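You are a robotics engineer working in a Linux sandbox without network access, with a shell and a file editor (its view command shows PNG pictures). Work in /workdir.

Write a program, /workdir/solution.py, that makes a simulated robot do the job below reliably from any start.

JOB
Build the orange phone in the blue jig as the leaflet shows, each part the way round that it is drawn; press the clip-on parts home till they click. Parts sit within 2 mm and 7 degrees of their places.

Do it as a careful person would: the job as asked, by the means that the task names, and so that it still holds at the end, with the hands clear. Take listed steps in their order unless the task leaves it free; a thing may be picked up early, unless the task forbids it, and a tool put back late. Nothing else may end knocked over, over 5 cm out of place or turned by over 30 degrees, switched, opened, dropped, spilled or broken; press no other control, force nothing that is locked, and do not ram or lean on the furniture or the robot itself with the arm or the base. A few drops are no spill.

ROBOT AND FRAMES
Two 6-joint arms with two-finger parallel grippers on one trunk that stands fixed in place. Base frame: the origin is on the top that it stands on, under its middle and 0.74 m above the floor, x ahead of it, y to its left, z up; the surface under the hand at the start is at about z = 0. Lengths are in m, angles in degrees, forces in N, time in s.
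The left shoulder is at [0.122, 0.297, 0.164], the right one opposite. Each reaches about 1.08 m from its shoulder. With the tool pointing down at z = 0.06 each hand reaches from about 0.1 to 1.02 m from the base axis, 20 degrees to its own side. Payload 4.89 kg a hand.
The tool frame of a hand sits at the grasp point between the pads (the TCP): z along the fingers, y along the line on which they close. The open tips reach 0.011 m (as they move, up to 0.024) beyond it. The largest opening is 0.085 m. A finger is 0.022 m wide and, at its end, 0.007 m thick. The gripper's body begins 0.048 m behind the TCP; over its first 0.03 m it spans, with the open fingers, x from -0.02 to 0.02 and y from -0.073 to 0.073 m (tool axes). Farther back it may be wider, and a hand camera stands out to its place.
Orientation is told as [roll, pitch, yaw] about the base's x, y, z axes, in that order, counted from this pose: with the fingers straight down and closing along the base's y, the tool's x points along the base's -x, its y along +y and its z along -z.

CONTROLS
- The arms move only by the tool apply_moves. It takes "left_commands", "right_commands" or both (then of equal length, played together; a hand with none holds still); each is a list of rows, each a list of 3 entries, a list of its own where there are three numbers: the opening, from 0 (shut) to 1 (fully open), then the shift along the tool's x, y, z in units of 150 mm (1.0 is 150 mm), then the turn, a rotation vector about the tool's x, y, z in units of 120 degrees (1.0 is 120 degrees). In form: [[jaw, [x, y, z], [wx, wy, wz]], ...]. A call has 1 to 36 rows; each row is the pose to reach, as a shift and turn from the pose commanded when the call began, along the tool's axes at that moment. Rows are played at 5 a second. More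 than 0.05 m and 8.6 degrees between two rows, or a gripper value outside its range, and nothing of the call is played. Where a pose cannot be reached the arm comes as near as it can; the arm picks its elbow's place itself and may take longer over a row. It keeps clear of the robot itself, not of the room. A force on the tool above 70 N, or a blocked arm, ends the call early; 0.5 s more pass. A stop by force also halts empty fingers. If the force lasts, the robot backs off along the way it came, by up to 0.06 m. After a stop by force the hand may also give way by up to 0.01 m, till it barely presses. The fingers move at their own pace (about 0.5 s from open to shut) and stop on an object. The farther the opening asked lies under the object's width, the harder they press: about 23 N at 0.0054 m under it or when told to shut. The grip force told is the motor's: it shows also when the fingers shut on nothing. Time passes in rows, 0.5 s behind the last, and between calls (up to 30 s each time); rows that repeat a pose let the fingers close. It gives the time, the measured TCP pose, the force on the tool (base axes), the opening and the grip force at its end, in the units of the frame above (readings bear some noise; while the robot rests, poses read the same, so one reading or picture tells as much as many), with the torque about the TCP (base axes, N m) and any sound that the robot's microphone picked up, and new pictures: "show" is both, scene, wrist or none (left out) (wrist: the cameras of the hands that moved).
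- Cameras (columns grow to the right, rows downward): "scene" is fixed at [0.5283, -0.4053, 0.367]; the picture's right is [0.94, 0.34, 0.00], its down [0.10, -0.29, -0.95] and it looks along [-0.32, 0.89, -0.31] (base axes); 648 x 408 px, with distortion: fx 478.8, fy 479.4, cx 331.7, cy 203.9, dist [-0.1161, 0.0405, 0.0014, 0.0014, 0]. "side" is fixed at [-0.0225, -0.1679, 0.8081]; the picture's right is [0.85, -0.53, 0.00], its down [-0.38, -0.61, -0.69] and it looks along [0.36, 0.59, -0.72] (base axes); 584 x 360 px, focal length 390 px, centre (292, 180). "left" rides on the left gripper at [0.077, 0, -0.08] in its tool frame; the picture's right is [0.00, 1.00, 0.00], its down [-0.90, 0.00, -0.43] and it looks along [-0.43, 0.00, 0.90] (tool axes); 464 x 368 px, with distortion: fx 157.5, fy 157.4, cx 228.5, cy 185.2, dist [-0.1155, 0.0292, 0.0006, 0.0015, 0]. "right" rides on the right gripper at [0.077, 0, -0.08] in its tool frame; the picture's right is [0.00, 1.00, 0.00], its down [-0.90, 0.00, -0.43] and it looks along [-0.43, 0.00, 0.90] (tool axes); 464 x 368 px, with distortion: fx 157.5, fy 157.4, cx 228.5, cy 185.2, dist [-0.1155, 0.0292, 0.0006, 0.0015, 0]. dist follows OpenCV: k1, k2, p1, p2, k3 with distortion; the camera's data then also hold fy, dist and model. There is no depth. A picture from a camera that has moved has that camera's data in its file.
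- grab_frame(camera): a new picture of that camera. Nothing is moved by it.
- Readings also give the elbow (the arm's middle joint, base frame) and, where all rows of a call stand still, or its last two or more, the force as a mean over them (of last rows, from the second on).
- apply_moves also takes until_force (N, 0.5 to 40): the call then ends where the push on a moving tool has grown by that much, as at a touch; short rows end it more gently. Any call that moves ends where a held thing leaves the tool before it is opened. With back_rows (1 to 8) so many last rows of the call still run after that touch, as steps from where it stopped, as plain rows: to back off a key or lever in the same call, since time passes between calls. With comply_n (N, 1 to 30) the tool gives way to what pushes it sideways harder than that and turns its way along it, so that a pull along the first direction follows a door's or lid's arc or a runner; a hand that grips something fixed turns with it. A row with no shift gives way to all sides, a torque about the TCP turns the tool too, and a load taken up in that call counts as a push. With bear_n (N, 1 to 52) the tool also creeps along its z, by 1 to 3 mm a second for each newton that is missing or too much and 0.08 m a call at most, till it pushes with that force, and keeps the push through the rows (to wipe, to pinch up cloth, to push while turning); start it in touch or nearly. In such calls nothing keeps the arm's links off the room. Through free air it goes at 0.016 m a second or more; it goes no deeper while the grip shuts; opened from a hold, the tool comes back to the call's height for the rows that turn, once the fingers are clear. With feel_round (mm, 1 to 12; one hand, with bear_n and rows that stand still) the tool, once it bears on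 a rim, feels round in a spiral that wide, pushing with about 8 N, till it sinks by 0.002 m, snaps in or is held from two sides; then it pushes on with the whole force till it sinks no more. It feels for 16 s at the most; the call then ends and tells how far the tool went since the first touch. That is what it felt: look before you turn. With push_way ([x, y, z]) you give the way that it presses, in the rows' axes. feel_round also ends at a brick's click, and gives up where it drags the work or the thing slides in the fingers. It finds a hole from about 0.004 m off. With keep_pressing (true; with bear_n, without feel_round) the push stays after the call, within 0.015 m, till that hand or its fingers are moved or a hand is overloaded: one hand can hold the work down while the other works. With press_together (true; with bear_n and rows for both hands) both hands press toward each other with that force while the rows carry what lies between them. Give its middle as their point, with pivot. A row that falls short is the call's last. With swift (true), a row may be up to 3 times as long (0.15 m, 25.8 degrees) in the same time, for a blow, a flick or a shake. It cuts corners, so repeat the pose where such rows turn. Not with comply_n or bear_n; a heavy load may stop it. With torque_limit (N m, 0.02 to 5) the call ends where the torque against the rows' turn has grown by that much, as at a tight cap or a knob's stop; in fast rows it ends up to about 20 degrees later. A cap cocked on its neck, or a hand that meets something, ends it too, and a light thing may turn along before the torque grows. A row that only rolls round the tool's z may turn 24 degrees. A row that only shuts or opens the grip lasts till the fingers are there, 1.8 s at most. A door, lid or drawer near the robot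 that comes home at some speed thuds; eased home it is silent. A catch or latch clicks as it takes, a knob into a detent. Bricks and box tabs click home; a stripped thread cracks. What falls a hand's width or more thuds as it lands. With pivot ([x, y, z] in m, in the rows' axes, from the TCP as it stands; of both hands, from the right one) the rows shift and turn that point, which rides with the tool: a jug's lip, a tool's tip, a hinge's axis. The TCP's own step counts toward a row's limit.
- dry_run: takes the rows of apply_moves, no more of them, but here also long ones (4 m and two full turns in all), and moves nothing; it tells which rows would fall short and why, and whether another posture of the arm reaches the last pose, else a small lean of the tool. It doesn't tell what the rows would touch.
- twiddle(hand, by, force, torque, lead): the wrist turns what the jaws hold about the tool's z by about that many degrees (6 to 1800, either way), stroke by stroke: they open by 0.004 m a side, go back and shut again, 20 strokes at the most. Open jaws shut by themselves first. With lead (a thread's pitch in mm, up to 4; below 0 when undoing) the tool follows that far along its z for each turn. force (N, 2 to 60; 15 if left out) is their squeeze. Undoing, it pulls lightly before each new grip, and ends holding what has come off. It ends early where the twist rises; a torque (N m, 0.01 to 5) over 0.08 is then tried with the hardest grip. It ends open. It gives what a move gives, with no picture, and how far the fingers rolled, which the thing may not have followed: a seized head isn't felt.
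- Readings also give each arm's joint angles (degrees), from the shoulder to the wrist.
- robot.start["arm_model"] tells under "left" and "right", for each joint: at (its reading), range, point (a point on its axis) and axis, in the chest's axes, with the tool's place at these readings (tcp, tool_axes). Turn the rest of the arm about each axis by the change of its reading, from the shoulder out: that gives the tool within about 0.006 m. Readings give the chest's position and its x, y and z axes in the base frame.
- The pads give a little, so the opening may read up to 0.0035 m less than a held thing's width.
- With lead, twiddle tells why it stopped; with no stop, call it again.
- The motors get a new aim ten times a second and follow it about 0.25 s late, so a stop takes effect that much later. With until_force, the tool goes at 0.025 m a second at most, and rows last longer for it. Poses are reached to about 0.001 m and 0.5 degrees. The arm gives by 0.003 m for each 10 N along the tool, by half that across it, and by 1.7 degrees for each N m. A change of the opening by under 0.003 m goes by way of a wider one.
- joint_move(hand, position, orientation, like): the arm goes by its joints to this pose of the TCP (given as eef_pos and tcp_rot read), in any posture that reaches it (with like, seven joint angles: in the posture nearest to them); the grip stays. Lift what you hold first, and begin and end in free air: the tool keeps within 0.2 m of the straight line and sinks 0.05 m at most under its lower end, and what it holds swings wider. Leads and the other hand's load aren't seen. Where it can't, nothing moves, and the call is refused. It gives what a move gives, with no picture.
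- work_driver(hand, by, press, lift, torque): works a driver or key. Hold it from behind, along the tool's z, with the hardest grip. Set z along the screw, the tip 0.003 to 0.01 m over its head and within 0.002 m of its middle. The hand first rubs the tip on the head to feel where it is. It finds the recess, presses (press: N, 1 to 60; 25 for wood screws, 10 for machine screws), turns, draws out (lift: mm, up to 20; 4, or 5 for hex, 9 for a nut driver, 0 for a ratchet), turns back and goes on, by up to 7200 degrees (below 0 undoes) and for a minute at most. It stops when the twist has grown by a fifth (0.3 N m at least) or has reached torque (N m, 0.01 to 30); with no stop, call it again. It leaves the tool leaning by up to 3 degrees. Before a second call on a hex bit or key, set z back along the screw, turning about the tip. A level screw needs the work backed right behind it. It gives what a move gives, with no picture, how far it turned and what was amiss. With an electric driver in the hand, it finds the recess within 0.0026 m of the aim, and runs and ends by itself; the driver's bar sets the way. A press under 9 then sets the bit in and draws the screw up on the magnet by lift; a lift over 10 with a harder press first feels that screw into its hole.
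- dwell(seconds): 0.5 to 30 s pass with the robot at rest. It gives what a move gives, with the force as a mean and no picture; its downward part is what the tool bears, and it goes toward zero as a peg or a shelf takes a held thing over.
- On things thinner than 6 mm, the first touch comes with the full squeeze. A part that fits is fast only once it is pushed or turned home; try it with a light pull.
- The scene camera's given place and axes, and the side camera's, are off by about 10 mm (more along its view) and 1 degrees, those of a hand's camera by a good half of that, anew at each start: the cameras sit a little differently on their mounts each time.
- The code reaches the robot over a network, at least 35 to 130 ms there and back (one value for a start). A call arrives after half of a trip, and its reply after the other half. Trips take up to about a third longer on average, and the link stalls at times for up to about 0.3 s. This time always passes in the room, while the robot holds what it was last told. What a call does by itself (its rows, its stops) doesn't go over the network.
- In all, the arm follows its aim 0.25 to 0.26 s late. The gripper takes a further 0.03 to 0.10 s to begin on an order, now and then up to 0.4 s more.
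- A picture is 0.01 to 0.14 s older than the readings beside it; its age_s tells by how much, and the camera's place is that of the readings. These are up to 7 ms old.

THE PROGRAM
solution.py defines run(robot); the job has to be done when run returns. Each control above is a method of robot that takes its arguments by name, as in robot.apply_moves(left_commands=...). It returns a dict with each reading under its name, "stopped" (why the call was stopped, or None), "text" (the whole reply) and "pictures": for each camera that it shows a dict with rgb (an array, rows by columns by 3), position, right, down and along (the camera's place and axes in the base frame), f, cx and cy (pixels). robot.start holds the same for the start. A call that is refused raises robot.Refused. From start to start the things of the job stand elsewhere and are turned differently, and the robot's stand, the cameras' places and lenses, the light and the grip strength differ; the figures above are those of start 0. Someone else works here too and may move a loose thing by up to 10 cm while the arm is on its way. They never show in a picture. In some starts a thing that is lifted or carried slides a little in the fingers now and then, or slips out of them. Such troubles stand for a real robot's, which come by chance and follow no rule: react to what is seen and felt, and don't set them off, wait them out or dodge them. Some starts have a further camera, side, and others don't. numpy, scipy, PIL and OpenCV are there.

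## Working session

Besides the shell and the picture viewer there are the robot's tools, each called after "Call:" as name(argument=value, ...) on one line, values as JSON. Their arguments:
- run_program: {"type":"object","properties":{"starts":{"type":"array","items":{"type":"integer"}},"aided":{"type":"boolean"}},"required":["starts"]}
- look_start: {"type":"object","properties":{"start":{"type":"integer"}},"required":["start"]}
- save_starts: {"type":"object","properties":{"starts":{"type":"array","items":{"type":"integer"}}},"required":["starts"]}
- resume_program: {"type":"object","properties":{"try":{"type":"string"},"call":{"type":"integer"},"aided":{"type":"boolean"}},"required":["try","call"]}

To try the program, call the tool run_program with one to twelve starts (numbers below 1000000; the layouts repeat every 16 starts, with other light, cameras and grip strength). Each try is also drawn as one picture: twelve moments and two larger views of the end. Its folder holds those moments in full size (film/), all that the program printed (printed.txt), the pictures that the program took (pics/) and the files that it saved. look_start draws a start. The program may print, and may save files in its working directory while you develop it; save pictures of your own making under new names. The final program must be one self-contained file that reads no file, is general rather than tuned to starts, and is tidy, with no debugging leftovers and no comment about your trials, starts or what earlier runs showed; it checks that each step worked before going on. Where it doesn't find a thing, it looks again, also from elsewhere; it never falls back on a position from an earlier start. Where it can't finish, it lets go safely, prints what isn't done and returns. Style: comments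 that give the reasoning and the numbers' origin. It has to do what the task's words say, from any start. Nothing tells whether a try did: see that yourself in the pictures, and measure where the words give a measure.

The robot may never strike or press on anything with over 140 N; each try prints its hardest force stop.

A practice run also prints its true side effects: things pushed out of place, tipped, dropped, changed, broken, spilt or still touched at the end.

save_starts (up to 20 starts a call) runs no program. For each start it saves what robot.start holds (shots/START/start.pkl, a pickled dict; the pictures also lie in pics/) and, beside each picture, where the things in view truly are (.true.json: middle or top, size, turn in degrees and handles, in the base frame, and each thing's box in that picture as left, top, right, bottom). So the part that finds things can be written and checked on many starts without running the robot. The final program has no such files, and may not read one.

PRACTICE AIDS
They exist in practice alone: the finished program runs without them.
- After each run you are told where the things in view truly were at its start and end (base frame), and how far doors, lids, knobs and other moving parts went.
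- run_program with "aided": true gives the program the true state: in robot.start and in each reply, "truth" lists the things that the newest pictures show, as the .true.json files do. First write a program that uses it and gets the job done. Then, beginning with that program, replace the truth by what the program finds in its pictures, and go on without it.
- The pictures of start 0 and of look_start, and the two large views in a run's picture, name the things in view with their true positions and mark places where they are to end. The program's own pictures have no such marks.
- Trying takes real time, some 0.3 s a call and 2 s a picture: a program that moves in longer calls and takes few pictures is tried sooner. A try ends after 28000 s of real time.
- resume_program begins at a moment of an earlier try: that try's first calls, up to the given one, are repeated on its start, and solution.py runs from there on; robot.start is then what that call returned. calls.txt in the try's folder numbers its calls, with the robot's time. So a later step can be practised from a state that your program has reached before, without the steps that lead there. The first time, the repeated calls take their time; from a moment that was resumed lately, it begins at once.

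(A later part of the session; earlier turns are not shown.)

```bash
cd /workdir && ls && wc -l src/* && cat v/brief.sh && ls runs | tail -15
```

```text
__pycache__
ba0.py
base.py
build.sh
dev.py
devwrap.py
e_dry.py
e_grip.py
e_main.py
e_mech.py
e_roll.py
e_survey.py
e_thin.py
exp.py
fake.py
geo.py
jigs.pkl
leaf.py
leaf2.py
lib.py
models0.py
ortho0.py
pics
pos9.pkl
runs
shapefit.py
shots
solution.py
src
start0
truth_util.py
v
x_drop.py
    80 src/00_head.py
   110 src/10_view.py
    62 src/20_room.py
   232 src/30_fit.py
   152 src/35_parts.py
    79 src/38_search.py
   215 src/40_kin.py
   258 src/50_rig.py
   135 src/60_grips.py
   344 src/70_find.py
   485 src/80_work.py
  2152 total
#!/bin/bash
# brief.sh RUN [from-pattern]
grep -v "^  *\(hover\|lift\|in hand\|T in hand\|press \|down\|placed\|.*injected slip\)\|: in place" /workdir/runs/$1/log.txt | sed -e 's/ feel False//; s/ play 4.0//; s/ ferry False//; s/ tilt 0.0//g; s/ up 0.0//; s/  */ /g; s/ f [0-9.]* \[.*//; s/\.0\b//g; s/asked \[[^]]*\]//' | cut -c1-170 | awk '!(/^ change/ && prev ~ /no hand/) {print} {prev=$0}'
037_start69
038_start66
038_start67
039_start70
039_start71
039_start72
039_start73
039_start74
039_start75
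039_start76
039_start77
039_start78
039_start79
039_start80
039_start81
```

```bash
cd /workdir && cat src/70_find.py
```

```text
# ----------------------------------------------------------------------------------------------
# Finding the jig and the parts
# ----------------------------------------------------------------------------------------------
CLOSE = 0.135                   # the nearest view that keeps the fingertips 0.04 m over the bench
DOUBTFUL, SURE = 0.3, 0.62      # a look-alike explains up to half of a close view, the right part more
TRAY_TOP, PEDESTAL_TOP = 5.8 * MM, 12.8 * MM        # over the bench, by touch


class Sighting:
    """A part as views show it. stance is the part itself if it lies face up, else one of its tumbled."""

    def __init__(self, stance, pose, compared=(), view=None):
        self.stance, self.pose, self.compared, self.view = stance, pose, compared, view

    @property
    def agreed(self):
        return np.mean([c.explained for c in self.compared] or [1.0])

    @cached_property
    def merit(self):
        return (self.agreed + np.mean([c.likeness for c in self.compared])) / 2

    @property
    def lead(self):
        """Where to look for it again: its point and its yaw, as a search gives them."""
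        return np.array([*self.pose.p[:2], SEARCH_LEVEL]), self.pose.yaw


def measure(views, stance, point, yaw, levels):
    """The sighting of a part that the first view shows at this point with about this yaw.

    Pictures tell a small part's height only to a few mm, so it is put on one of the levels (height,
    head start) that it can lie on, unless it clearly fits better askew or higher up.
    """
    shape, eye = stance.shape, views[0].camera.p
    turn, softs = "Z" * bool(stance.symmetry), SOFTS if stance.long else SOFTS[1:]
    tries = []
    for foot, head_start in levels:
        top = eye + (point - eye) * (eye[2] - foot - shape.level) / (eye[2] - point[2])
        for flip in (0, 180) if stance.symmetry == 360 else (0,):
            seen = Sighting(stance, *fit(views, shape, Frame(top - shape.level * UP, turn_z(yaw + flip)), "xy" + turn, softs))
            tries.append((seen.merit + head_start, seen))
    _, seen = max(tries, key=lambda entry: entry[0])
    level = seen.pose
    loose = Sighting(stance, *fit(views, shape, level, "xyz" + turn, softs))
    if loose.merit > seen.merit + 0.08 and loose.pose.p[2] > level.p[2] + 1.5 * MM:
        seen = loose
    # A long part may lie with one end or side on the edge of a tray, on the jig or on another part.
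    for index, (x, y) in enumerate([(0, 0), (12, 0), (-12, 0), (0, 10), (0, -10)] * stance.long):
        if not index or DOUBTFUL / 2 < seen.agreed < SURE:
            guess = level @ Frame([0, 0, 0.004 * bool(index)], turn_by([x, y, 0]))
            loose = Sighting(stance, *fit(views, shape, guess, "xyzXYZ", softs))
            if loose.merit > seen.merit + 0.03 and (loose.pose.tilt > 1.5 or loose.pose.p[2] > level.p[2] + 1.5 * MM):
                seen = loose
    return seen


def covers(shape, centre, yaw, point, margin=3 * MM):
    """Whether the point lies on a shape with this centre and yaw, or within the margin round it."""
    return bool(np.all(np.abs((point - centre) @ turn_z(yaw))[:2] < np.abs(shape.points[:, :2]).max(0) + margin))


def taken_up(view, patch, size, step, on_bench):
    """The share of a patch of ground that is seen to bear something or, if it is to be bench, to be a tray."""
    image, valid = view.plan(patch, size, step)
    strange = strangeness((image @ COLOUR_AXES).transpose(2, 0, 1)) > 35 ** 2
    return np.mean(valid & (strange | on_bench & (tint(image)[..., 0] > -0.17)))


def jig_marks(view, jig):
    """How clearly the red arrow and the white lettering lie where they do on a jig with this pose.

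    Either may have a part on it. The camera may still sit 0.01 m off, hence the wide windows.
    """
    image, _ = view.plan(jig.shifted(JIG.level * UP), (200, 128), MM)
    arrow = np.percentile(tint(image[:24, 52:76])[..., 0], 95)
    across = np.log(image[55:145, :32, 0] + 4).mean(0)
    lettering = np.max(across[6:-6] - np.maximum(across[:-12], across[12:]))
    return max(arrow, 0) + max(lettering, 0)


class Finder:
    """Knows the bench from the hand cameras' pictures."""

    def __init__(self, rig):
        self.rig = rig
        self.overview = [hand.take_in(rig.reply["pictures"][side]) for side, hand in rig.hands.items()]
        self.side_wall, self.back_wall, self.leaflet = survey_room(rig.room, self.overview, 0.018)
        self.jig, self.leads, self.known = None, {}, {}
        self.built, self.wanted, self.relief = [], list(PARTS), Relief([])
        self.upset = False      # whether anything has fallen, so that parts may lie any way up
        self.astray = False     # whether the next part lies where it fell, or where it did not go in
        self.record = None      # a view of the whole jig from before that part was fetched

    def tick_off(self, hand):
        """This hand has put the next part in the phone."""
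        self.built.append(self.wanted.pop(0))
        self.relief, self.astray = Relief(self.built), False
        self.record = self.rig.look_at(self.jig.p, 0.2, hands=[hand]) or self.record
        self.rig.highest = max(self.rig.highest, JIG_PAD * MM + self.built[-1].place.p[2] + self.built[-1].shape.height)

    def survey(self, spacing=0.19, shift=0.0):
        """Views of the whole bench, from the side wall to 1.1 m from it; beyond that lies another job."""
        columns = self.side_wall - np.arange(0.13 + shift, 1.1, spacing)
        rows = np.arange(0.15 + shift / 2, self.back_wall - 0.05, spacing)
        views = []
        for point in [np.array([x, y, 0]) for i, y in enumerate(columns) for x in rows[::(-1) ** i]]:
            x, y, _ = self.leaflet.inverse()(point)
            if x < 0 or abs(y) > 0.21:
                views.append(self.rig.look_at(point, 1.25 * spacing))
        return [view for view in views if view]

    def hits(self, views, shape, symmetry):
        """Where the views show something like the shape, the likeliest first: (score, point, yaw)."""
        found = []
        for view in views:
            for score, point, yaw in search(view, shape, symmetry, 4):
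                # Slanted views show the sides too, which the search does not draw.
                score -= 0.15 * (np.linalg.norm((point - view.camera.p)[:2]) / view.camera.p[2]) ** 2
                if score > 0.1 and self.side_wall - point[1] < 1.15 and not self.rig.room.hides(view.camera.p, point):
                    found.append((score, point, yaw))
        found.sort(key=lambda hit: -hit[0])
        return [hit for i, hit in enumerate(found) if all(np.linalg.norm(hit[1] - other[1]) > 0.02 for other in found[:i])]

    def sort_out(self, views):
        """For each part still wanted, the places to look for it. A place goes first to the part most like it;
        large parts have a head start, since a mark on one can look like a small part."""
        stances = [(stance, part) for part in self.wanted for stance in self.stances(part)[:None if part is self.wanted[0] else 1]]
        hits = [(hit, part) for stance, part in stances for hit in self.hits(views, stance.shape, stance.symmetry)
                if not covers(FRAME, self.jig.p, self.jig.yaw, hit[1])]
        taken, leads = {}, {part: [] for part in self.wanted}
        for (score, point, yaw), part in sorted(hits, key=lambda entry: -entry[0][0] - 6 * entry[1].shape.reach):
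            if part not in taken and not any(covers(other.shape, *place, point) for other, place in taken.items()):
                taken[part] = (point, yaw)
                leads[part].insert(0, (point, yaw))
            elif score > 0.18:
                leads[part].append((point, yaw))
        return leads

    def start(self):
        """Finds the jig, then each hand measures the bench's height, its camera's mount and the jig's place."""
        for shift in (0.0, 0.09):
            self.overview += self.survey(shift=shift)
            for _, point, _ in self.hits(self.overview, JIG, 360)[:2]:
                if self.jig_near(point):
                    for hand in self.rig.hands.values():
                        self.touch_pad(hand)
                        self.calibrate(hand)
                    self.side_wall, self.back_wall, self.leaflet = survey_room(self.rig.room, self.overview, 0.01)
                    self.leads = self.sort_out(self.overview[2:])
                    return
        raise Trouble("the jig is not to be seen")

    def jig_near(self, point):
        """Whether a closer view shows the jig near this point, and which way round it lies."""
        view = self.rig.look_at(point, 0.2)
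        for score, point, yaw in self.hits([view], JIG, 360)[:1] if view else []:
            ends = [Frame([*point[:2], 0], turn_z(yaw + turn)) for turn in (0, 180)]
            marks = [jig_marks(view, end) for end in ends]
            print(f"  jig {score:.2f} ends", np.round(marks, 2))  #D
            if score > 0.35 and abs(marks[0] - marks[1]) > 0.3:
                self.jig = ends[int(np.argmax(marks))]
        return self.jig is not None

    def touch_pad(self, hand):
        """The bench's height as this arm reads it, by a light touch on the jig's pad."""
        hand.jaw = 0.0
        tools = [self.jig @ nip_frame([x, 0, JIG_PAD * MM + 0.008], closing, 0, 0.0)
                 for x in (0, 0.04, -0.04) for closing in (0, 90, 180, 270)]
        tools = [tool for tool, gap in zip(tools, hand.room_for(tools)) if gap > MARGIN]
        for tool in sorted(tools, key=lambda tool: abs(wrap(tool.yaw - hand.tool.yaw)))[:3]:
            try:
                hand.travel(tool.shifted(0.02 * UP))
                hand.look()
                hand.go(tool)
            except Trouble as trouble:
                print(f"  touching elsewhere: {trouble}")
                continue
            hand.bear(2, 20)
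            hand.bear(3, 4)
            bench = hand.tool.p[2] - fingertip(0) - JIG_PAD * MM
            print(f"  {hand.side} touch {bench / MM:.2f} {hand.force}")  #D
            hand.rise(0.02)
            if abs(bench) < 3 * MM:     # the robot stands on the bench, so anything else was not the pad
                hand.bench = bench
                return

    def calibrate(self, hand):
        """Turning the hand between views of the jig tells the camera's offset from the jig's."""
        views = []
        for distances in ((0.15, 0.19), (0.21, 0.17)):
            for index, roll in enumerate((-150, -90, -30, 30, 90, 150)):
                yaw = SIDE[hand.side] * (posture(hand.side, [tool_frame(self.jig.p, 0)])[2][0] + roll)
                point = self.jig([(-0.04, 0.04, 0)[index % 3], 0, 0.01])
                view = self.rig.look_at(point, distances[index % 2], yaw=yaw, hands=[hand])
                views += [view] if view else []
            if len(views) >= 3:
                pose, explained = calibrate(views, JIG, Frame([*self.jig.p[:2], hand.bench], self.jig.R))
                print(f"  {hand.side} mount", (hand.mount.error.p / MM).round(2), turn_of(hand.mount.error.R).round(2), (pose.p / MM).round(2), round(pose.yaw, 2), np.round(explained, 2))  #D
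                if np.median(explained) > 0.4:      # a good fit explains about 0.6
                    self.jig, self.record = pose, views[-1]
                    hand.phone, hand.mount.known = pose.shifted(JIG_PAD * MM * UP), True
                    return
                hand.mount.error = Frame()
        print(f"  the {hand.side} hand gets no good views of the jig, and is left out")

    def stances(self, part):
        return [part] + part.tumbled * self.upset

    def whereabouts(self, part, last_seen):
        """Places to look for a part, ever more widely: (point, yaw). Places known to hold another are left out."""
        def open_leads(leads):
            others = [other for other in self.wanted if other is not part]
            return (lead for lead in leads if not any(
                covers(other.shape, *self.known[other], lead[0]) for other in others if other in self.known))

        leads = [last_seen] if last_seen else []
        leads += open_leads(([self.known[part]] if part in self.known else []) + self.leads[part][:4])
        if last_seen and self.on_jig(last_seen[0], 0.04):
            yield from self.newcomers(part)
        yield from open_leads(lead for lead in leads[:1 if last_seen else 2] if not (last_seen and self.on_jig(lead[0])))
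        if leads:
            # It may have been moved by 0.1 m. The fingers hide one side, so the hand turns and looks again.
            views = [self.rig.look_at(leads[0][0], 0.21)]
            if views[0]:
                views.append(self.rig.look_at(leads[0][0], 0.21, yaw=views[0].tool.yaw, hands=[self.rig.hands[views[0].side]]))
            yield from open_leads(self.sort_out([view for view in views if view])[part][:2])
        yield from open_leads(leads[1 if last_seen else 2:])
        for spacing, shift in ((0.19, 0.09), (0.14, 0.0)):
            self.overview = self.survey(spacing, shift)
            self.leads = self.sort_out(self.overview)
            yield from open_leads(self.leads[part][:4])

    def newcomers(self, part):
        """Leads to what has fallen on the jig. Among the phone's own parts a search would go wrong, but a
        second picture from the place of the record shows what is new."""
        hand, size = self.rig.hands[self.record.side], np.array([211, 125])
        hand.jaw, patch = min(self.record.opening, FULL_OPENING), hand.phone.shifted(0.008 * UP)
        try:
            hand.travel(self.record.tool)
        except Trouble as trouble:
            print(f"  {trouble}")
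            return
        (before, shown), (after, shows) = [view.plan(patch, size, MM) for view in (self.record, hand.look())]
        change = blur(np.log((after + 20) / (before + 20)), 1.0) * (shown & shows)[..., None]
        change = np.linalg.norm((change - blur(change, 15 + part.shape.reach / MM)) @ COLOUR_AXES, axis=-1)
        change = blur(np.minimum(change, 0.4), 0.4 * part.shape.reach / MM)
        row, column = np.unravel_index(change.argmax(), size)
        print(f"  change {change.max():.2f} median {np.median(change):.2f} at {(patch([*([row, column] - size // 2) * MM, 0]) / MM).round()}")  #D
        if change.max() > 0.15:      # shadows and glints stay under this
            yield patch([*([row, column] - size // 2) * MM, 0]), 0.0

    def on_jig(self, point, margin=0.0):
        return covers(JIG, self.jig.p, self.jig.yaw, point, margin)

    def at_level(self, point):
        """The point, at about the height of the face of a part that lies there."""
        if not self.on_jig(point):
            return np.array([*point[:2], SEARCH_LEVEL])
        ground = np.median(self.relief.under(self.jig.inverse()(point), 0.008))
        return np.array([*point[:2], self.jig.p[2] + JIG_PAD * MM + ground + 0.005])

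    def levels(self, hand, stance, point):
        """The heights at which a part's foot can be at this point, each with its head start in the choice."""
        if self.on_jig(point):
            heights = self.relief.under(hand.phone.inverse()(point), 0.6 * stance.shape.reach)
            heights = {*np.round(np.percentile(heights, (25, 60, 90), method="nearest"), 3)}
            return [(hand.phone.p[2] + height, 0) for height in heights]
        # Taken too high, a part is only missed; taken too low, the pads hold its pedestal and lift the tray.
        return [(hand.bench, 0), (hand.bench + TRAY_TOP, 0), (hand.bench + PEDESTAL_TOP - stance.shape.sag, 0.05)]

    def match(self, hand, views, stance, point, within):
        """The sightings of a part with this stance, if two close views show something like it near the point."""
        found = []
        for pair in (views, views[::-1]):
            for score, place, yaw in search(pair[0], stance.shape, stance.symmetry, 1, point, within, self.on_jig(point)):
                # The sheen on a large part, or things under its ends, spoil the score but not the fit.
                if score > (0.03 if stance.long else 0.22) and all(seen.agreed < SURE for seen in found):
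                    if not self.rig.room.hides(pair[0].camera.p, place):
                        found.append(measure(pair, stance, place, yaw, self.levels(hand, stance, place)))
        return sorted((seen for seen in found if min(seen.agreed, seen.merit) > DOUBTFUL), key=lambda seen: -seen.agreed)[:1]

    def stands(self, hand, seen):
        """Whether the part is seen on a pedestal."""
        return abs(seen.pose.p[2] - hand.bench - PEDESTAL_TOP + seen.stance.shape.sag) < 0.2 * MM

    def recognise(self, hand, views, part, point):
        """The sighting of the part in two close views of this point, or None."""
        # What slips from the fingers lands up to 0.035 m from them.
        within = 0.004 + 0.5 * part.shape.reach if self.on_jig(point) else 0.045 if self.astray else 0.025
        found = self.match(hand, views, part, point, within)
        if not any(self.stands(hand, seen) and seen.agreed > 0.45 for seen in found):
            for stance in self.stances(part)[1:]:
                found += [seen for seen in self.match(hand, views, stance, point, within) if seen.merit > 0.45]
        print(f"  {hand.side} seen", *[f"[{self.stances(part).index(s.stance)}: {(s.pose.p / MM).round(1)} {s.pose.yaw:.0f} tilt {s.pose.tilt:.1f} {s.agreed:.2f} {s.merit:.2f}]" for s in found])  #D
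        found = [seen for seen in found if part.long or not any(
            np.linalg.norm(hand.phone(other.place.p) - seen.pose.p) < 3 * MM for other in self.built)]
        if not found:
            return None
        seen = max(found, key=lambda seen: seen.merit + 0.03 * (seen.stance is part))
        # It may be a look-alike or, unless it stands on a pedestal, a mark on a larger part.
        for other in self.wanted:
            larger = other.long and not part.long and not self.stands(hand, seen)
            if other is not part and not self.on_jig(seen.pose.p) and (larger or seen.agreed < SURE or seen.stance is not part):
                for rival in self.match(hand, views, other, self.at_level(seen.pose.p), max(0.025, other.shape.reach)):
                    better = rival.agreed > min(seen.agreed, 0.5 if larger else 1)
                    if better and covers(other.shape, *rival.lead, seen.pose.p):
                        print(f"  that is the {other.name} {rival.agreed:.2f} {rival.merit:.2f}")  #D
                        self.known[other] = rival.lead
                        return None
        seen.view = views[0]
        return seen

    def inspect(self, hand, part, point):
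        """Looks for the part near this point, from above and from the side."""
        distance, point = CLOSE + 0.4 * part.shape.reach, self.at_level(point)
        above = self.rig.look_at(point, distance, hands=[hand])
        if not above:
            raise Trouble(f"the {hand.side} hand gets no view of {point.round(3)}")
        # A second view from 30 degrees to the side gives the height, and is free of the metals' glare.
        ray = unit(above.camera.p - point)
        aside = above.tool.R[:, 1] * (-1 if ray @ above.tool.R[:, 1] > 0 else 1)
        views = [above, self.rig.look_at(point, distance, unit(ray + 0.58 * aside), hands=[hand]) or above]
        return self.recognise(hand, views, part, point)

    def bare_spots(self, hand, radius):
        """Places with nothing but bench within this radius, as a fresh view confirms; near the jig first."""
        step, size, middle = 0.005, (121, 161), Frame([0.4, self.jig.p[1], hand.bench])
        green, seen = bench_maps(self.overview, middle, size, step)
        room = step * cv2.distanceTransform(np.pad(green > 0.7 * seen, 1).astype(np.uint8), cv2.DIST_L2, 3)[1:-1, 1:-1]
        spots = [middle([*(cell - np.array(size) // 2) * step, 0]) for cell in np.argwhere(room > radius)]
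        # An upright tool has the most freedom from 0.33 m off both shoulders on.
        spots.sort(key=lambda spot: np.linalg.norm(spot - self.jig.p) + 5 * sum(
            max(0, 0.33 - np.linalg.norm(spot[:2] - SHOULDER[:2] * [1, side])) for side in BOTH))
        for _ in range(4):
            view = spots and self.rig.look_at(spots[0], CLOSE + radius, hands=[hand])
            if view:
                if hand.load:
                    view.hide([ball[:3] + ball[3] * np.array(way) for ball in hand.load for way in product(BOTH, repeat=3)])
                if taken_up(view, Frame(spots[0]), (25, 25), radius / 15, True) < 0.03:
                    yield spots[0]
            spots = [spot for spot in spots if np.linalg.norm(spot - spots[0]) > 0.06]
```

```bash
cd /workdir && cat src/80_work.py
```

```text
# ----------------------------------------------------------------------------------------------
# Choosing how to take a part
# ----------------------------------------------------------------------------------------------
UNDER_PEDESTAL = 0.005      # a pedestal is 7 mm high, so the tips may reach this far below a part on it
FERRY = 4.0                 # the cost of setting a part down on the way, to take it anew
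# A tumbled part is righted by leaning the hand over with it. At these leans the camera, on one side, and
# the cable's plug, on the other, still pass over the trays.
STEEPEST = (-32, 48)


def alikes(pose, part, seat):
    """The poses that look the same as this one. The first is turned least from the seat, as it was laid out."""
    poses = [pose @ Frame(R=turn_z(turn)) for turn in range(0, 360, part.symmetry or 30)]
    return sorted(poses, key=lambda alike: abs(wrap(alike.yaw - seat.yaw)))


def cluttered(view, plan):
    """The share of the ground under an open finger that is taken up, for the finger that is worse off."""
    tips = plan.pose(plan.grip.tips)[:, 2].min() - plan.hand.bench
    on_bench = tips < (TRAY_TOP / 2 if plan.grip.by_feel else TRAY_TOP + SKIM / 2)
    spots = [plan.tool([0, side * (plan.grip.width / 2 + PLAY + 0.004), fingertip(plan.grip.width)]) for side in BOTH]
    return max(taken_up(view, Frame(spot, turn_z(plan.tool.yaw)), (13, 5), 2 * MM, on_bench) for spot in spots)


def awkwardness(hand, tools, opening):
    """For each tool frame the cost of working there; infinite where the arm cannot come, or not from above."""
    gaps = np.minimum(hand.room_for(tools, opening), hand.room_for([tool.shifted(0.04 * UP) for tool in tools], opening))
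    stretch = np.linalg.norm([tool.p[:2] - SHOULDER[:2] * [1, SIDE[hand.side]] for tool in tools], axis=1)
    # Leaned over, the hand has to keep its camera and its plug over the trays, and higher over the phone.
    ends = np.array([tool([CAMERA_ON_TOOL, PLUG_ON_TOOL]) for tool in tools])
    over_phone = np.all(np.abs(hand.phone.inverse()(ends)[..., :2]) < [0.1, 0.06], -1)
    fits = (gaps > 2 * MM) & np.all(ends[..., 2] > 0.044 + 0.016 * over_phone, -1) & [tool.tilt < 49 for tool in tools]
    # Within the last 0.014 m the robot's own model of its body may be stricter than this one.
    tight = 40 * np.maximum(0, 0.02 - gaps) + 250 * np.maximum(0, 0.014 - gaps) + 2 * (gaps < 0.005)
    return np.where(fits, tight + 4 * np.maximum(0, stretch - 0.7), np.inf)


class Plan:
    """A hand takes a part that lies so with this grip, and brings it to its seat or, as a ferry, aside.

    lean: the hand's lean when it lets go. blind: the part is only hoped to stick up as far as this pose.
    """

    def __init__(self, cost, hand, stance, pose, grip, play, blind):
        self.cost, self.hand, self.stance, self.pose, self.grip, self.play = cost, hand, stance, pose, grip, play
        self.tool, self.ferry, self.lean, self.blind = pose @ grip.tool, False, grip.lean, blind

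    def as_ferry(self, cost, lean):
        plan = copy(self)
        plan.cost, plan.ferry, plan.lean = self.cost + self.grip.weakness + cost, True, lean
        return plan

    def rolled(self, lean):
        """How the part is turned, in its own axes, when the hand leans over to this lean."""
        return self.grip.tool.R @ turn_by([0, lean - self.grip.lean, 0]) @ self.grip.tool.R.T

    def righting(self):
        """The ferry that turns a tumbled part farthest toward face up and lets it fall least."""
        def askew(lean):
            return np.degrees(np.arccos(np.clip(self.rolled(lean)[2] @ self.stance.shape.face, -1, 1)))

        lean = min(STEEPEST, key=askew)
        gain, upward = askew(self.lean) - askew(lean), self.rolled(lean)[2]
        fall = max(0, np.min(self.stance.shape.points @ upward) - np.min(self.grip.tips @ upward))
        # It tips over from 30 degrees on if it stands on a side, from 75 if it lies face down. With less
        # it is only brought to where the hand has more room.
        if gain < 0.42 * askew(self.lean):
            return self.as_ferry(2 * FERRY, self.lean)
        return self.as_ferry(0.3 * fall / MM - 0.08 * gain, lean)


class Planner:
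    """Finds the next part and the best way to take it; what was tried before is tried last."""

    def __init__(self, finder):
        self.finder, self.part = finder, finder.wanted[0]
        self.hands = [hand for hand in finder.rig.hands.values() if hand.phone]
        self.grips = {self.part: seating_grips(self.part, finder.built)}
        self.last_seen, self.tried = None, []

    def takings(self, hand, stance, pose):
        """Plans with the best grips of each kind for which the fingers have room where the part lies."""
        if stance not in self.grips:
            self.grips[stance] = all_grips(stance, (0, 22, -22, *STEEPEST))
        in_phone, floor = hand.phone.inverse() @ pose, pose(stance.shape.points)[:, 2].min()
        by_jig = self.finder.on_jig(pose.p, stance.shape.reach + 0.015)
        raised = floor - hand.bench > (TRAY_TOP + PEDESTAL_TOP) / 2
        # Under a thin part there may be room down to the bench; on the jig the relief tells.
        floor = max(floor - UNDER_PEDESTAL, hand.bench + SKIM) if stance.thin or self.finder.on_jig(pose.p) else floor + SKIM
        kinds = {}
        for grip in self.grips[stance]:
            # Pressing on a part that stands on its pedestal would tip it off.
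            if (raised and not self.tried) if grip.by_feel else pose(grip.tips)[:, 2].min() < floor - 0.1 * MM:
                continue
            for play in (PLAY, RELEASE)[:1 + by_jig]:
                lack = grip.lack(self.finder.relief, in_phone, play) if by_jig else 0.0
                # What lies against a wall or another part is often tilted, and stands higher than it seems.
                blind = lack > grip.spare
                cost = (2 * FERRY + 0.5 * lack / MM if blind else 2 * lack / MM) + (play < PLAY)
                if not (blind and (grip.lean or grip.by_feel)):
                    plan = Plan(cost, hand, stance, pose.shifted(blind * lack * UP), grip, play, blind)
                    kinds.setdefault(grip.kind, []).append(plan)
        for_seat = [min(plans, key=lambda plan: plan.cost + plan.grip.cost) for plans in kinds.values()]
        for_ferry = [min(plans, key=lambda plan: plan.cost + plan.grip.weakness) for plans in kinds.values()]
        return list(dict.fromkeys(for_seat + for_ferry))

    def drawbacks(self, plan, view):
        """The cost of the way there, of things seen under the fingers and of repeating an earlier try."""
        hand, tool = plan.hand, plan.tool
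        cost = 0.3 * np.linalg.norm(tool.p - hand.tool.p) + abs(wrap(tool.yaw - hand.tool.yaw)) / 900
        # The fingers of a handle grip may stand on the part itself.
        if view and not self.finder.on_jig(tool.p):
            cost += (2 if plan.grip.by_feel else 8) * cluttered(view, plan)
        for earlier in self.tried:
            if np.linalg.norm(earlier.tool.p - tool.p) < 0.04:
                cost += 2 * (tool.R[:, 1] @ earlier.tool.R[:, 1]) ** 4
                cost += 2 * (earlier.hand is hand and tool.R[:, 0] @ earlier.tool.R[:, 0] > 0.9)
        return cost

    def plans(self, hand, seen):
        """All the ways in which this hand can take the part as it is seen."""
        seat, cheapest, takings, found = hand.phone @ self.part.place, self.grips[self.part][0], [], []
        for index, pose in enumerate(alikes(seen.pose, seen.stance, seat)):
            for plan in self.takings(hand, seen.stance, pose):
                plan.cost += 0.5 * bool(index)
                takings.append(plan)
        ferry = cheapest.cost - cheapest.weakness + FERRY * (1 + sum(plan.ferry for plan in self.tried))
        # What is not clearly seen to lie face up after a fall gets a better look on the bare bench first.
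        unsure = self.finder.astray and not self.part.thin and seen.agreed < SURE
        for width in {plan.grip.width for plan in takings}:
            batch = [plan for plan in takings if plan.grip.width == width]
            tools = [plan.tool for plan in batch] + [seat @ plan.grip.tool for plan in batch]
            for plan, here, at_seat in zip(batch, *awkwardness(hand, tools, width + 2 * PLAY).reshape(2, -1)):
                if here == np.inf:
                    continue
                plan.cost += here + self.drawbacks(plan, seen.view)
                if seen.stance is not self.part:
                    found.append(plan.righting())
                    continue
                found.append(plan.as_ferry(ferry, plan.lean))
                plan.cost += plan.grip.cost + at_seat + 5 * FERRY * unsure
                found += [plan] * bool(at_seat < np.inf and not plan.blind)
        return found

    def prospect(self, pose):
        """What it would cost to bring the part straight to its seat from this pose."""
        plans = [plan for hand in self.hands for plan in self.plans(hand, Sighting(self.part, pose))]
        return min((plan.cost for plan in plans if not plan.ferry), default=99)

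    def best(self, plans):
        """The cheapest of these plans for which the other arm can get out of the way."""
        for plan in sorted(plans, key=lambda plan: plan.cost)[:40]:
            hand, ends = plan.hand, [plan.tool] + [plan.hand.phone @ self.part.place @ plan.grip.tool] * (not plan.ferry)
            hull = hand_hull(plan.grip.width + 2 * plan.play)
            if all(hand.other.parks(posture(hand.side, [end, end.shifted(0.05 * UP)], hull)[0]) for end in ends):
                return plan
        return None

    def choose_at(self, point, yaw):
        """The plan for the part near this point, or None if it is not there.

        The hand that takes it has to measure it itself; which hand is best may change with what is seen.
        """
        hands, seen = list(self.hands), {}
        latest = Sighting(self.part, Frame([*point[:2], 0.03 if self.finder.on_jig(point) else PEDESTAL_TOP], turn_z(yaw)))
        while hands:
            plans = [plan for hand in hands for plan in self.plans(hand, seen.get(hand, latest))]
            for plan in plans:
                plan.cost += 0.7 * (plan.hand not in seen)
            plan = self.best(plans)
            if plan and plan.hand in seen:
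                return plan
            if seen and not plan:
                break
            hand = plan.hand if plan else max(hands, key=lambda hand: SIDE[hand.side] * point[1])
            try:
                latest = seen[hand] = self.finder.inspect(hand, self.part, point)
            except Trouble as trouble:
                print(f"  {trouble}")
                hands.remove(hand)
                continue
            if not latest:
                return None
            point, _ = self.last_seen = latest.lead
        if seen:
            raise Trouble("no hand can take it from where it lies")
        return None

    def choose(self):
        for point, yaw in self.finder.whereabouts(self.part, self.last_seen):
            plan = self.choose_at(point, yaw)
            if plan:
                return plan
        return None


# ----------------------------------------------------------------------------------------------
# Building the phone
# ----------------------------------------------------------------------------------------------
SQUEEZE = 0.005         # the opening asked for lies this far under the part's width, which gives about 20 N
ATTEMPTS = 12           # righting a part that fell face down takes about four


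def confirm(hand, grip):
    """A held part keeps the pads within about 1 mm of its width."""
    if not -1.5 * MM < hand.opening - grip.width < 1.8 * MM:
        raise Trouble(f"the fingers stand {hand.opening / MM:.1f} mm apart instead of {grip.width / MM:.1f}")


class Fitter:
    """Brings the next part from wherever it is to its place in the phone."""

    def __init__(self, finder):
        self.rig, self.finder, self.part, self.planner = finder.rig, finder, finder.wanted[0], Planner(finder)
        self.held = None        # the part's pose in the tool's axes while it is carried
        self.doubted = None     # a pose that the last look before the grip did not confirm
        self.touched = False    # whether this attempt has come near enough to shift the part
        self.judged = False     # whether it has been checked in its seat since it was last taken

    def sight(self, plan):
        """A last look from just above the part, since someone may have moved it meanwhile."""
        now = Sighting(plan.stance, *fit([plan.hand.look()], plan.stance.shape, plan.pose, "xy", SOFTS[1:]))
        print(f"  hover {(plan.pose.inverse() @ now.pose).p / MM} expl {now.agreed:.2f}")  #D
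        # From here steel can look just like the tray, so a place that was measured twice is believed.
        twice = self.doubted and np.linalg.norm(self.doubted.p - plan.pose.p) < 0.002
        if not twice and (now.agreed < 0.1 or np.linalg.norm(now.pose.p - plan.pose.p) > 0.003):
            self.doubted = plan.pose
            self.planner.tried.remove(plan)
            raise Trouble("it does not show where it was seen")

    def reach_down(self, plan):
        """Lets the open fingers down beside the part; returns how much higher than expected it lies."""
        hand, out = plan.hand, plan.pose.R[:, 2]
        if plan.grip.by_feel:
            # A handle is 1.8 to 3 mm high, so the tips are pressed on the ground round it.
            hand.settle(hand.lower(plan.tool.shifted(0.003 * out), out, TRAY_TOP), (0.8, 0.5, 1.0))
            for _ in range(2):
                if hand.force[2] < 0.8:
                    hand.bear(2, 10)
            hand.bear(8, 6)
            return hand.tool.p - plan.tool.p
        # What has fallen may lie on a tray although it seemed to lie on the bench.
        tool = hand.lower(plan.tool, out, TRAY_TOP + MM if self.finder.astray else 1.2 * MM)
        hand.settle(tool, (0.8, 0.6, 0.25))
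        return tool.p - plan.tool.p

    def pick(self, plan):
        hand, grip, out = plan.hand, plan.grip, plan.pose.R[:, 2]
        hand.jaw = min(hand.jaw, grip.width + 2 * plan.play)     # the fingers open only where they have room
        hand.travel(plan.tool.shifted(0.018 * out), [plan.tool])
        hand.jaw = grip.width + 2 * plan.play
        self.sight(plan)
        self.touched = True
        higher = self.reach_down(plan)
        # Closing centres the part between the pads and turns it square to them.
        held, wanted = hand.tool.inverse() @ plan.pose.shifted(higher @ out * out), grip.tool.inverse()
        held, down = Frame([held.p[0], wanted.p[1], held.p[2]], wanted.R), hand.aim
        # Shut in one go, the tips may ride over a low edge. The gripper makes no step under 3 mm.
        steps = [1.6 * MM] * (grip.by_feel and plan.play == PLAY) + [-1.5 * MM, -SQUEEZE]
        hand.set_jaw(*(grip.width + step for step in steps))
        print(f"  grip s{self.finder.stances(self.part).index(plan.stance)} c{grip.closing} l{grip.lean}>{plan.lean} feel {grip.by_feel} play {plan.play / MM} tips {grip.tips[:, 2].min() / MM:.1f} up {higher[2] / MM:.1f} short {grip.short / MM:.1f} cost {plan.cost:.1f} ferry {plan.ferry} {hand.side}: w {(hand.opening - grip.width) / MM:.1f} f {hand.reading('gripper_force')} {hand.force}")  #D
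        if plan.ferry and self.finder.astray and grip.width < hand.opening < np.linalg.norm(plan.stance.sides[:2]):
            plan.grip = grip = copy(grip)       # it lay askew or on another side; for a ferry any hold will do
            grip.width = hand.opening
        confirm(hand, grip)
        start = hand.tool if grip.by_feel else down
        stopped = hand.rows([start.shifted(height * MM * out) for height in (1.5, 4, 4, 4, 4)])
        print(f"  lift {hand.force}")  #D
        # No part weighs 1 N; a tray or the phone that came along would pull with 2 N or more.
        if hand.force[2] < -1.8:
            hand.rows([start])
            raise Trouble("it does not come up by itself")
        self.held, corners = held, np.abs(plan.stance.shape.points).max(0)
        hand.load = [[*held(corners * [i, j, 0]), 0.005] for i, j in CORNERS]
        if stopped or hand.rise(0.019, out):
            raise Trouble("it is lost on the way up")
        self.check_hold(plan)

    def check_hold(self, plan):
        """Makes sure that the part is still between the pads and has not slid along them."""
        hand = plan.hand
        view = hand.look()
        confirm(hand, plan.grip)
        expected = view.tool @ self.held
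        pose, (compared,) = fit([view], plan.stance.shape, expected, "yx"[plan.grip.closing // 90 % 2], SOFTS[1:])
        slid = np.linalg.norm(pose.p - expected.p)
        print(f"  in hand {(expected.inverse() @ pose).p / MM} expl {compared.explained:.2f} w {(hand.opening - plan.grip.width) / MM:.1f} f {hand.reading('gripper_force')}")  #D
        # This one slanted view, half hidden by the fingers, is good to about 2 mm. A ferry can do with more.
        if compared.explained > 0.4 and slid > 2.5 * MM and not plan.ferry:
            self.held = view.tool.inverse() @ pose
            raise Trouble(f"it has slid by {slid / MM:.1f} mm in the fingers")

    def set_down(self, plan, goal, hover, seating=False):
        """Lets the held part down onto what is under the goal pose, from this height on by feel, and lets go."""
        hand, tool = plan.hand, goal @ self.held.inverse()
        hand.travel(tool.shifted((hover + 0.012) * UP), [tool])
        if seating:
            self.check_hold(plan)
            hand.settle(hand.lower(tool.shifted(hover * UP)), (0.3, 0.3, 0.8))
        else:
            hand.settle(hand.lower(tool.shifted(hover * UP), UP, hover), (0.8, 0.8, 1.2))
        confirm(hand, plan.grip)
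        hand.bear(2, int(1.5 * hover / MM) + 5)     # at 2 N it creeps 0.7 mm a row
        if hand.force[2] < 0.8:
            hand.bear(2, 5)
        print(f"  down {(hand.tool @ self.held).p / MM - goal.p / MM} {hand.force} {self.rig.sounds}")  #D
        self.let_go(plan, RELEASE if seating else PLAY)
        self.finder.astray = False
        hand.rise(hover + 0.012)

    def let_go(self, plan, play):
        self.planner.last_seen = Sighting(plan.stance, plan.hand.tool @ self.held).lead
        self.held, plan.hand.load = None, []
        plan.hand.set_jaw(plan.grip.width + 2 * play)

    def aside(self, plan):
        """A pose in which the part can be set down and taken again, turned to suit the next grip."""
        hand, shape, rolled = plan.hand, plan.stance.shape, Frame(R=plan.rolled(plan.lean))
        if plan.grip.below_foot and self.finder.stands(hand, plan):
            # The tips would meet the bench first, so it goes back where it was. Turned by 20 degrees, it
            # still overhangs its pedestal where the pads take it.
            choices = [[plan.pose @ Frame(R=turn_z(turn)) for turn in ((20, -20) if plan.ferry else (0,))]]
        else:
            lowest = rolled(np.vstack([shape.points, plan.grip.tips]))[:, 2].min()
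            choices = ([Frame(spot - lowest * UP, turn_z(hand.phone.yaw + turn)) @ rolled for turn in range(0, 360, 45)]
                       for spot in self.finder.bare_spots(hand, shape.reach + 0.025))
        for goals in choices:
            costs = awkwardness(hand, [goal @ plan.grip.tool for goal in goals], plan.grip.width + 2 * PLAY)
            for index, goal in enumerate(goals):
                costs[index] += abs(wrap((goal @ plan.grip.tool).yaw - plan.tool.yaw)) / 900
                if plan.stance is self.part and costs[index] < np.inf:
                    costs[index] += self.planner.prospect(goal)
            if costs.min() < np.inf:
                return goals[costs.argmin()]
        raise Trouble("there is no spot to set it down on")

    def check_seat(self, hand, view):
        """Sees whether the part lies in its place; returns where the phone shows."""
        part = self.part
        phone, _ = fit([view], assembly(self.finder.built + [part]), hand.phone, "xyZ", SOFTS[1:])
        phone = phone if np.linalg.norm(phone.p - hand.phone.p) < 2 * MM else hand.phone
        seat = phone @ part.place
        pose, (compared,) = fit([view], part.shape, seat, "xy" + "Z" * bool(part.symmetry), SOFTS[1:])
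        off = seat.inverse() @ pose
        print(f"  placed {off.p[:2] / MM} {off.yaw:.1f} expl {compared.explained:.2f}; phone {(hand.phone.inverse() @ phone).p[:2] / MM} {(hand.phone.inverse() @ phone).yaw:.2f} {self.rig.sounds}")  #D
        # One view tells a small part's turn to some degrees only, and dark parts hardly show against the
        # phone. The touch that follows tells more surely; this look keeps it from crushing a stray part.
        if compared.explained > 0.35 and (np.linalg.norm(off.p) > 2 * MM or abs(off.yaw) > 10) and not self.rig.clicked:
            raise Trouble(f"it lies {np.linalg.norm(off.p) / MM:.1f} mm and {abs(off.yaw):.0f} degrees off its place")
        return phone

    def come_over(self, hand, spot):
        """Brings the shut fingertips to 5 mm over a spot of the seated part; returns the tool that touches it."""
        costs, tools = zip(*[(cost, hand.phone @ tool) for cost, tool in press_tools(self.part, spot, self.finder.relief)])
        costs += awkwardness(hand, tools, 0.0) + [abs(wrap(tool.yaw - hand.tool.yaw)) / 300 for tool in tools]
        hand.jaw = 0.0
        for tool in [tools[index] for index in np.argsort(costs)[:4] if costs[index] < np.inf]:
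            try:
                hand.travel(tool.shifted(0.018 * UP), [tool])
                hand.settle(hand.lower(tool.shifted(0.005 * UP)), (0.8, 0.8, 1.2))
                return tool
            except Trouble as trouble:
                print(f"  pressing another way: {trouble}")
                hand.rise(0.015)
        raise Trouble("the fingers cannot get over it")

    def press(self, hand):
        """Feels the part's height with the shut fingertips, and presses it till it is home."""
        part = self.part
        for spot in part.presses:
            tool = self.come_over(hand, spot)
            hand.bear(2, 13)
            for force in (5, 10, 18, 30):       # the clips take about 10 N at most
                hand.bear(force, 4)
                proud = (hand.tool.p - tool.p)[2]
                print(f"  press {hand.force[2]:.0f}N: {proud / MM:.2f} {self.rig.sounds}")  #D
                home = self.rig.clicked and force >= 10 if part.clips else proud < MM
                if home or not -2 * MM < proud < 3.5 * MM:
                    break
            hand.rise(0.02)
            # The walls of the pockets are 2 mm high, and the arm reads heights to about 0.5 mm.
            if not self.rig.clicked and not -1.4 * MM < proud < MM:
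                raise Trouble(f"its top feels {proud / MM:+.1f} mm off its height")
        if part.clips and not self.rig.clicked:
            raise Trouble("it does not click")

    def recover(self, plan):
        """After a trouble: what is still held is set down where it can be taken again, and the hand comes up."""
        hand = plan.hand
        if self.touched:
            self.finder.astray = self.finder.upset = True
        try:
            if self.held:
                hand.hold(2)        # empty fingers need this long to shut
                confirm(hand, plan.grip)
                self.set_down(plan, self.aside(plan), 0.006)
        except Trouble as trouble:
            print(f"  {trouble}")
            if self.held:
                hand.hold(2)
                for _ in range(4):      # what is still held goes down onto whatever lies under it
                    if plan.grip.width - hand.opening < 1.5 * MM and hand.force[2] < 0.8:
                        hand.bear(2, 36)
                self.let_go(plan, RELEASE)
        if hand.jaw < hand.opening - MM:
            hand.set_jaw(hand.opening + 2 * RELEASE)
        if hand.tool.p[2] < TRAVEL_HEIGHT - 0.01:
            hand.rise(0.03)

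    def attempt(self, plan):
        """One go at the part. Returns whether it is home."""
        hand, part = plan.hand, self.part
        seat, self.rig.sounds, self.touched = hand.phone @ part.place, [], False
        off = offset(alikes(plan.pose, plan.stance, seat)[0], seat) * [1, 1, 0.5, 0, 0, part.shape.reach * bool(part.symmetry)]
        if plan.stance is not part or np.linalg.norm(off) > 1.5 * MM or self.judged:      # else it fell into its seat
            goal = self.aside(plan) if plan.ferry else seat
            self.planner.tried.append(plan)
            self.judged = False
            self.pick(plan)
            if plan.ferry:
                self.set_down(plan, goal, 0.006)
                return False
            self.set_down(plan, seat, max(part.shape.height + MM, plan.grip.short + 3 * MM), seating=True)
        self.judged = self.touched = True
        view = self.rig.look_at(seat([0, 0, part.shape.level]), CLOSE + 0.3 * part.shape.reach, hands=[hand])
        phone = self.check_seat(hand, view) if view else hand.phone
        self.press(hand)
        # The frame has 0.5 mm of play in the jig, and one view measures it to about 0.3 mm.
        change = offset(phone, hand.phone) * (0.4 if self.finder.built else 1)
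        for each in self.planner.hands:
            each.phone = nudged(each.phone, change)
        return True

    def fit_in(self):
        """Brings the part home, trying again from wherever it then is. Returns the hand that did it, or None."""
        for _ in range(ATTEMPTS):
            plan = None
            try:
                plan = self.planner.choose()
                if not plan:
                    print(f"  the {self.part.name} is not to be found")
                    break
                if self.attempt(plan):
                    return plan.hand
            except Trouble as trouble:
                print(f"  {self.part.name}: {trouble}")
                if plan:
                    self.recover(plan)
                    if self.part.clips and self.rig.clicked:    # it is fast, and must not be pulled at
                        return plan.hand
        return None


def withdraw(rig):
    """Lets go of anything still held, and takes both hands up and away from the work."""
    for hand in rig.hands.values():
        try:
            if hand.jaw < hand.opening - MM:
                hand.set_jaw(hand.opening + 2 * RELEASE)
            if hand.tool.p[2] < TRAVEL_HEIGHT:
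                hand.rise(0.03)
            for height in (0.25, 0.18):
                goal = hand.tool.shifted((height - hand.tool.p[2]) * UP)
                path = hand.tool.p[2] < height - 0.03 and hand.path_to(goal)
                if path:
                    hand.follow(path)
        except (Trouble, rig.robot.Refused) as trouble:
            print(f"  {trouble}")


def run(robot):
    rig = Rig(robot)
    finder = Finder(rig)
    try:
        finder.start()
        # Later parts would cover a missing one, so the work ends at the first that does not go in.
        while finder.wanted and (hand := Fitter(finder).fit_in()):
            finder.tick_off(hand)
            print(f"{finder.built[-1].name}: in place" + ", clicked home" * finder.built[-1].clips)
    except (Trouble, robot.Refused) as trouble:
        print(f"stopping: {trouble}")
    withdraw(rig)
    print("Not done: " + ", ".join(part.name for part in finder.wanted) if finder.wanted else "The phone is built.")
```

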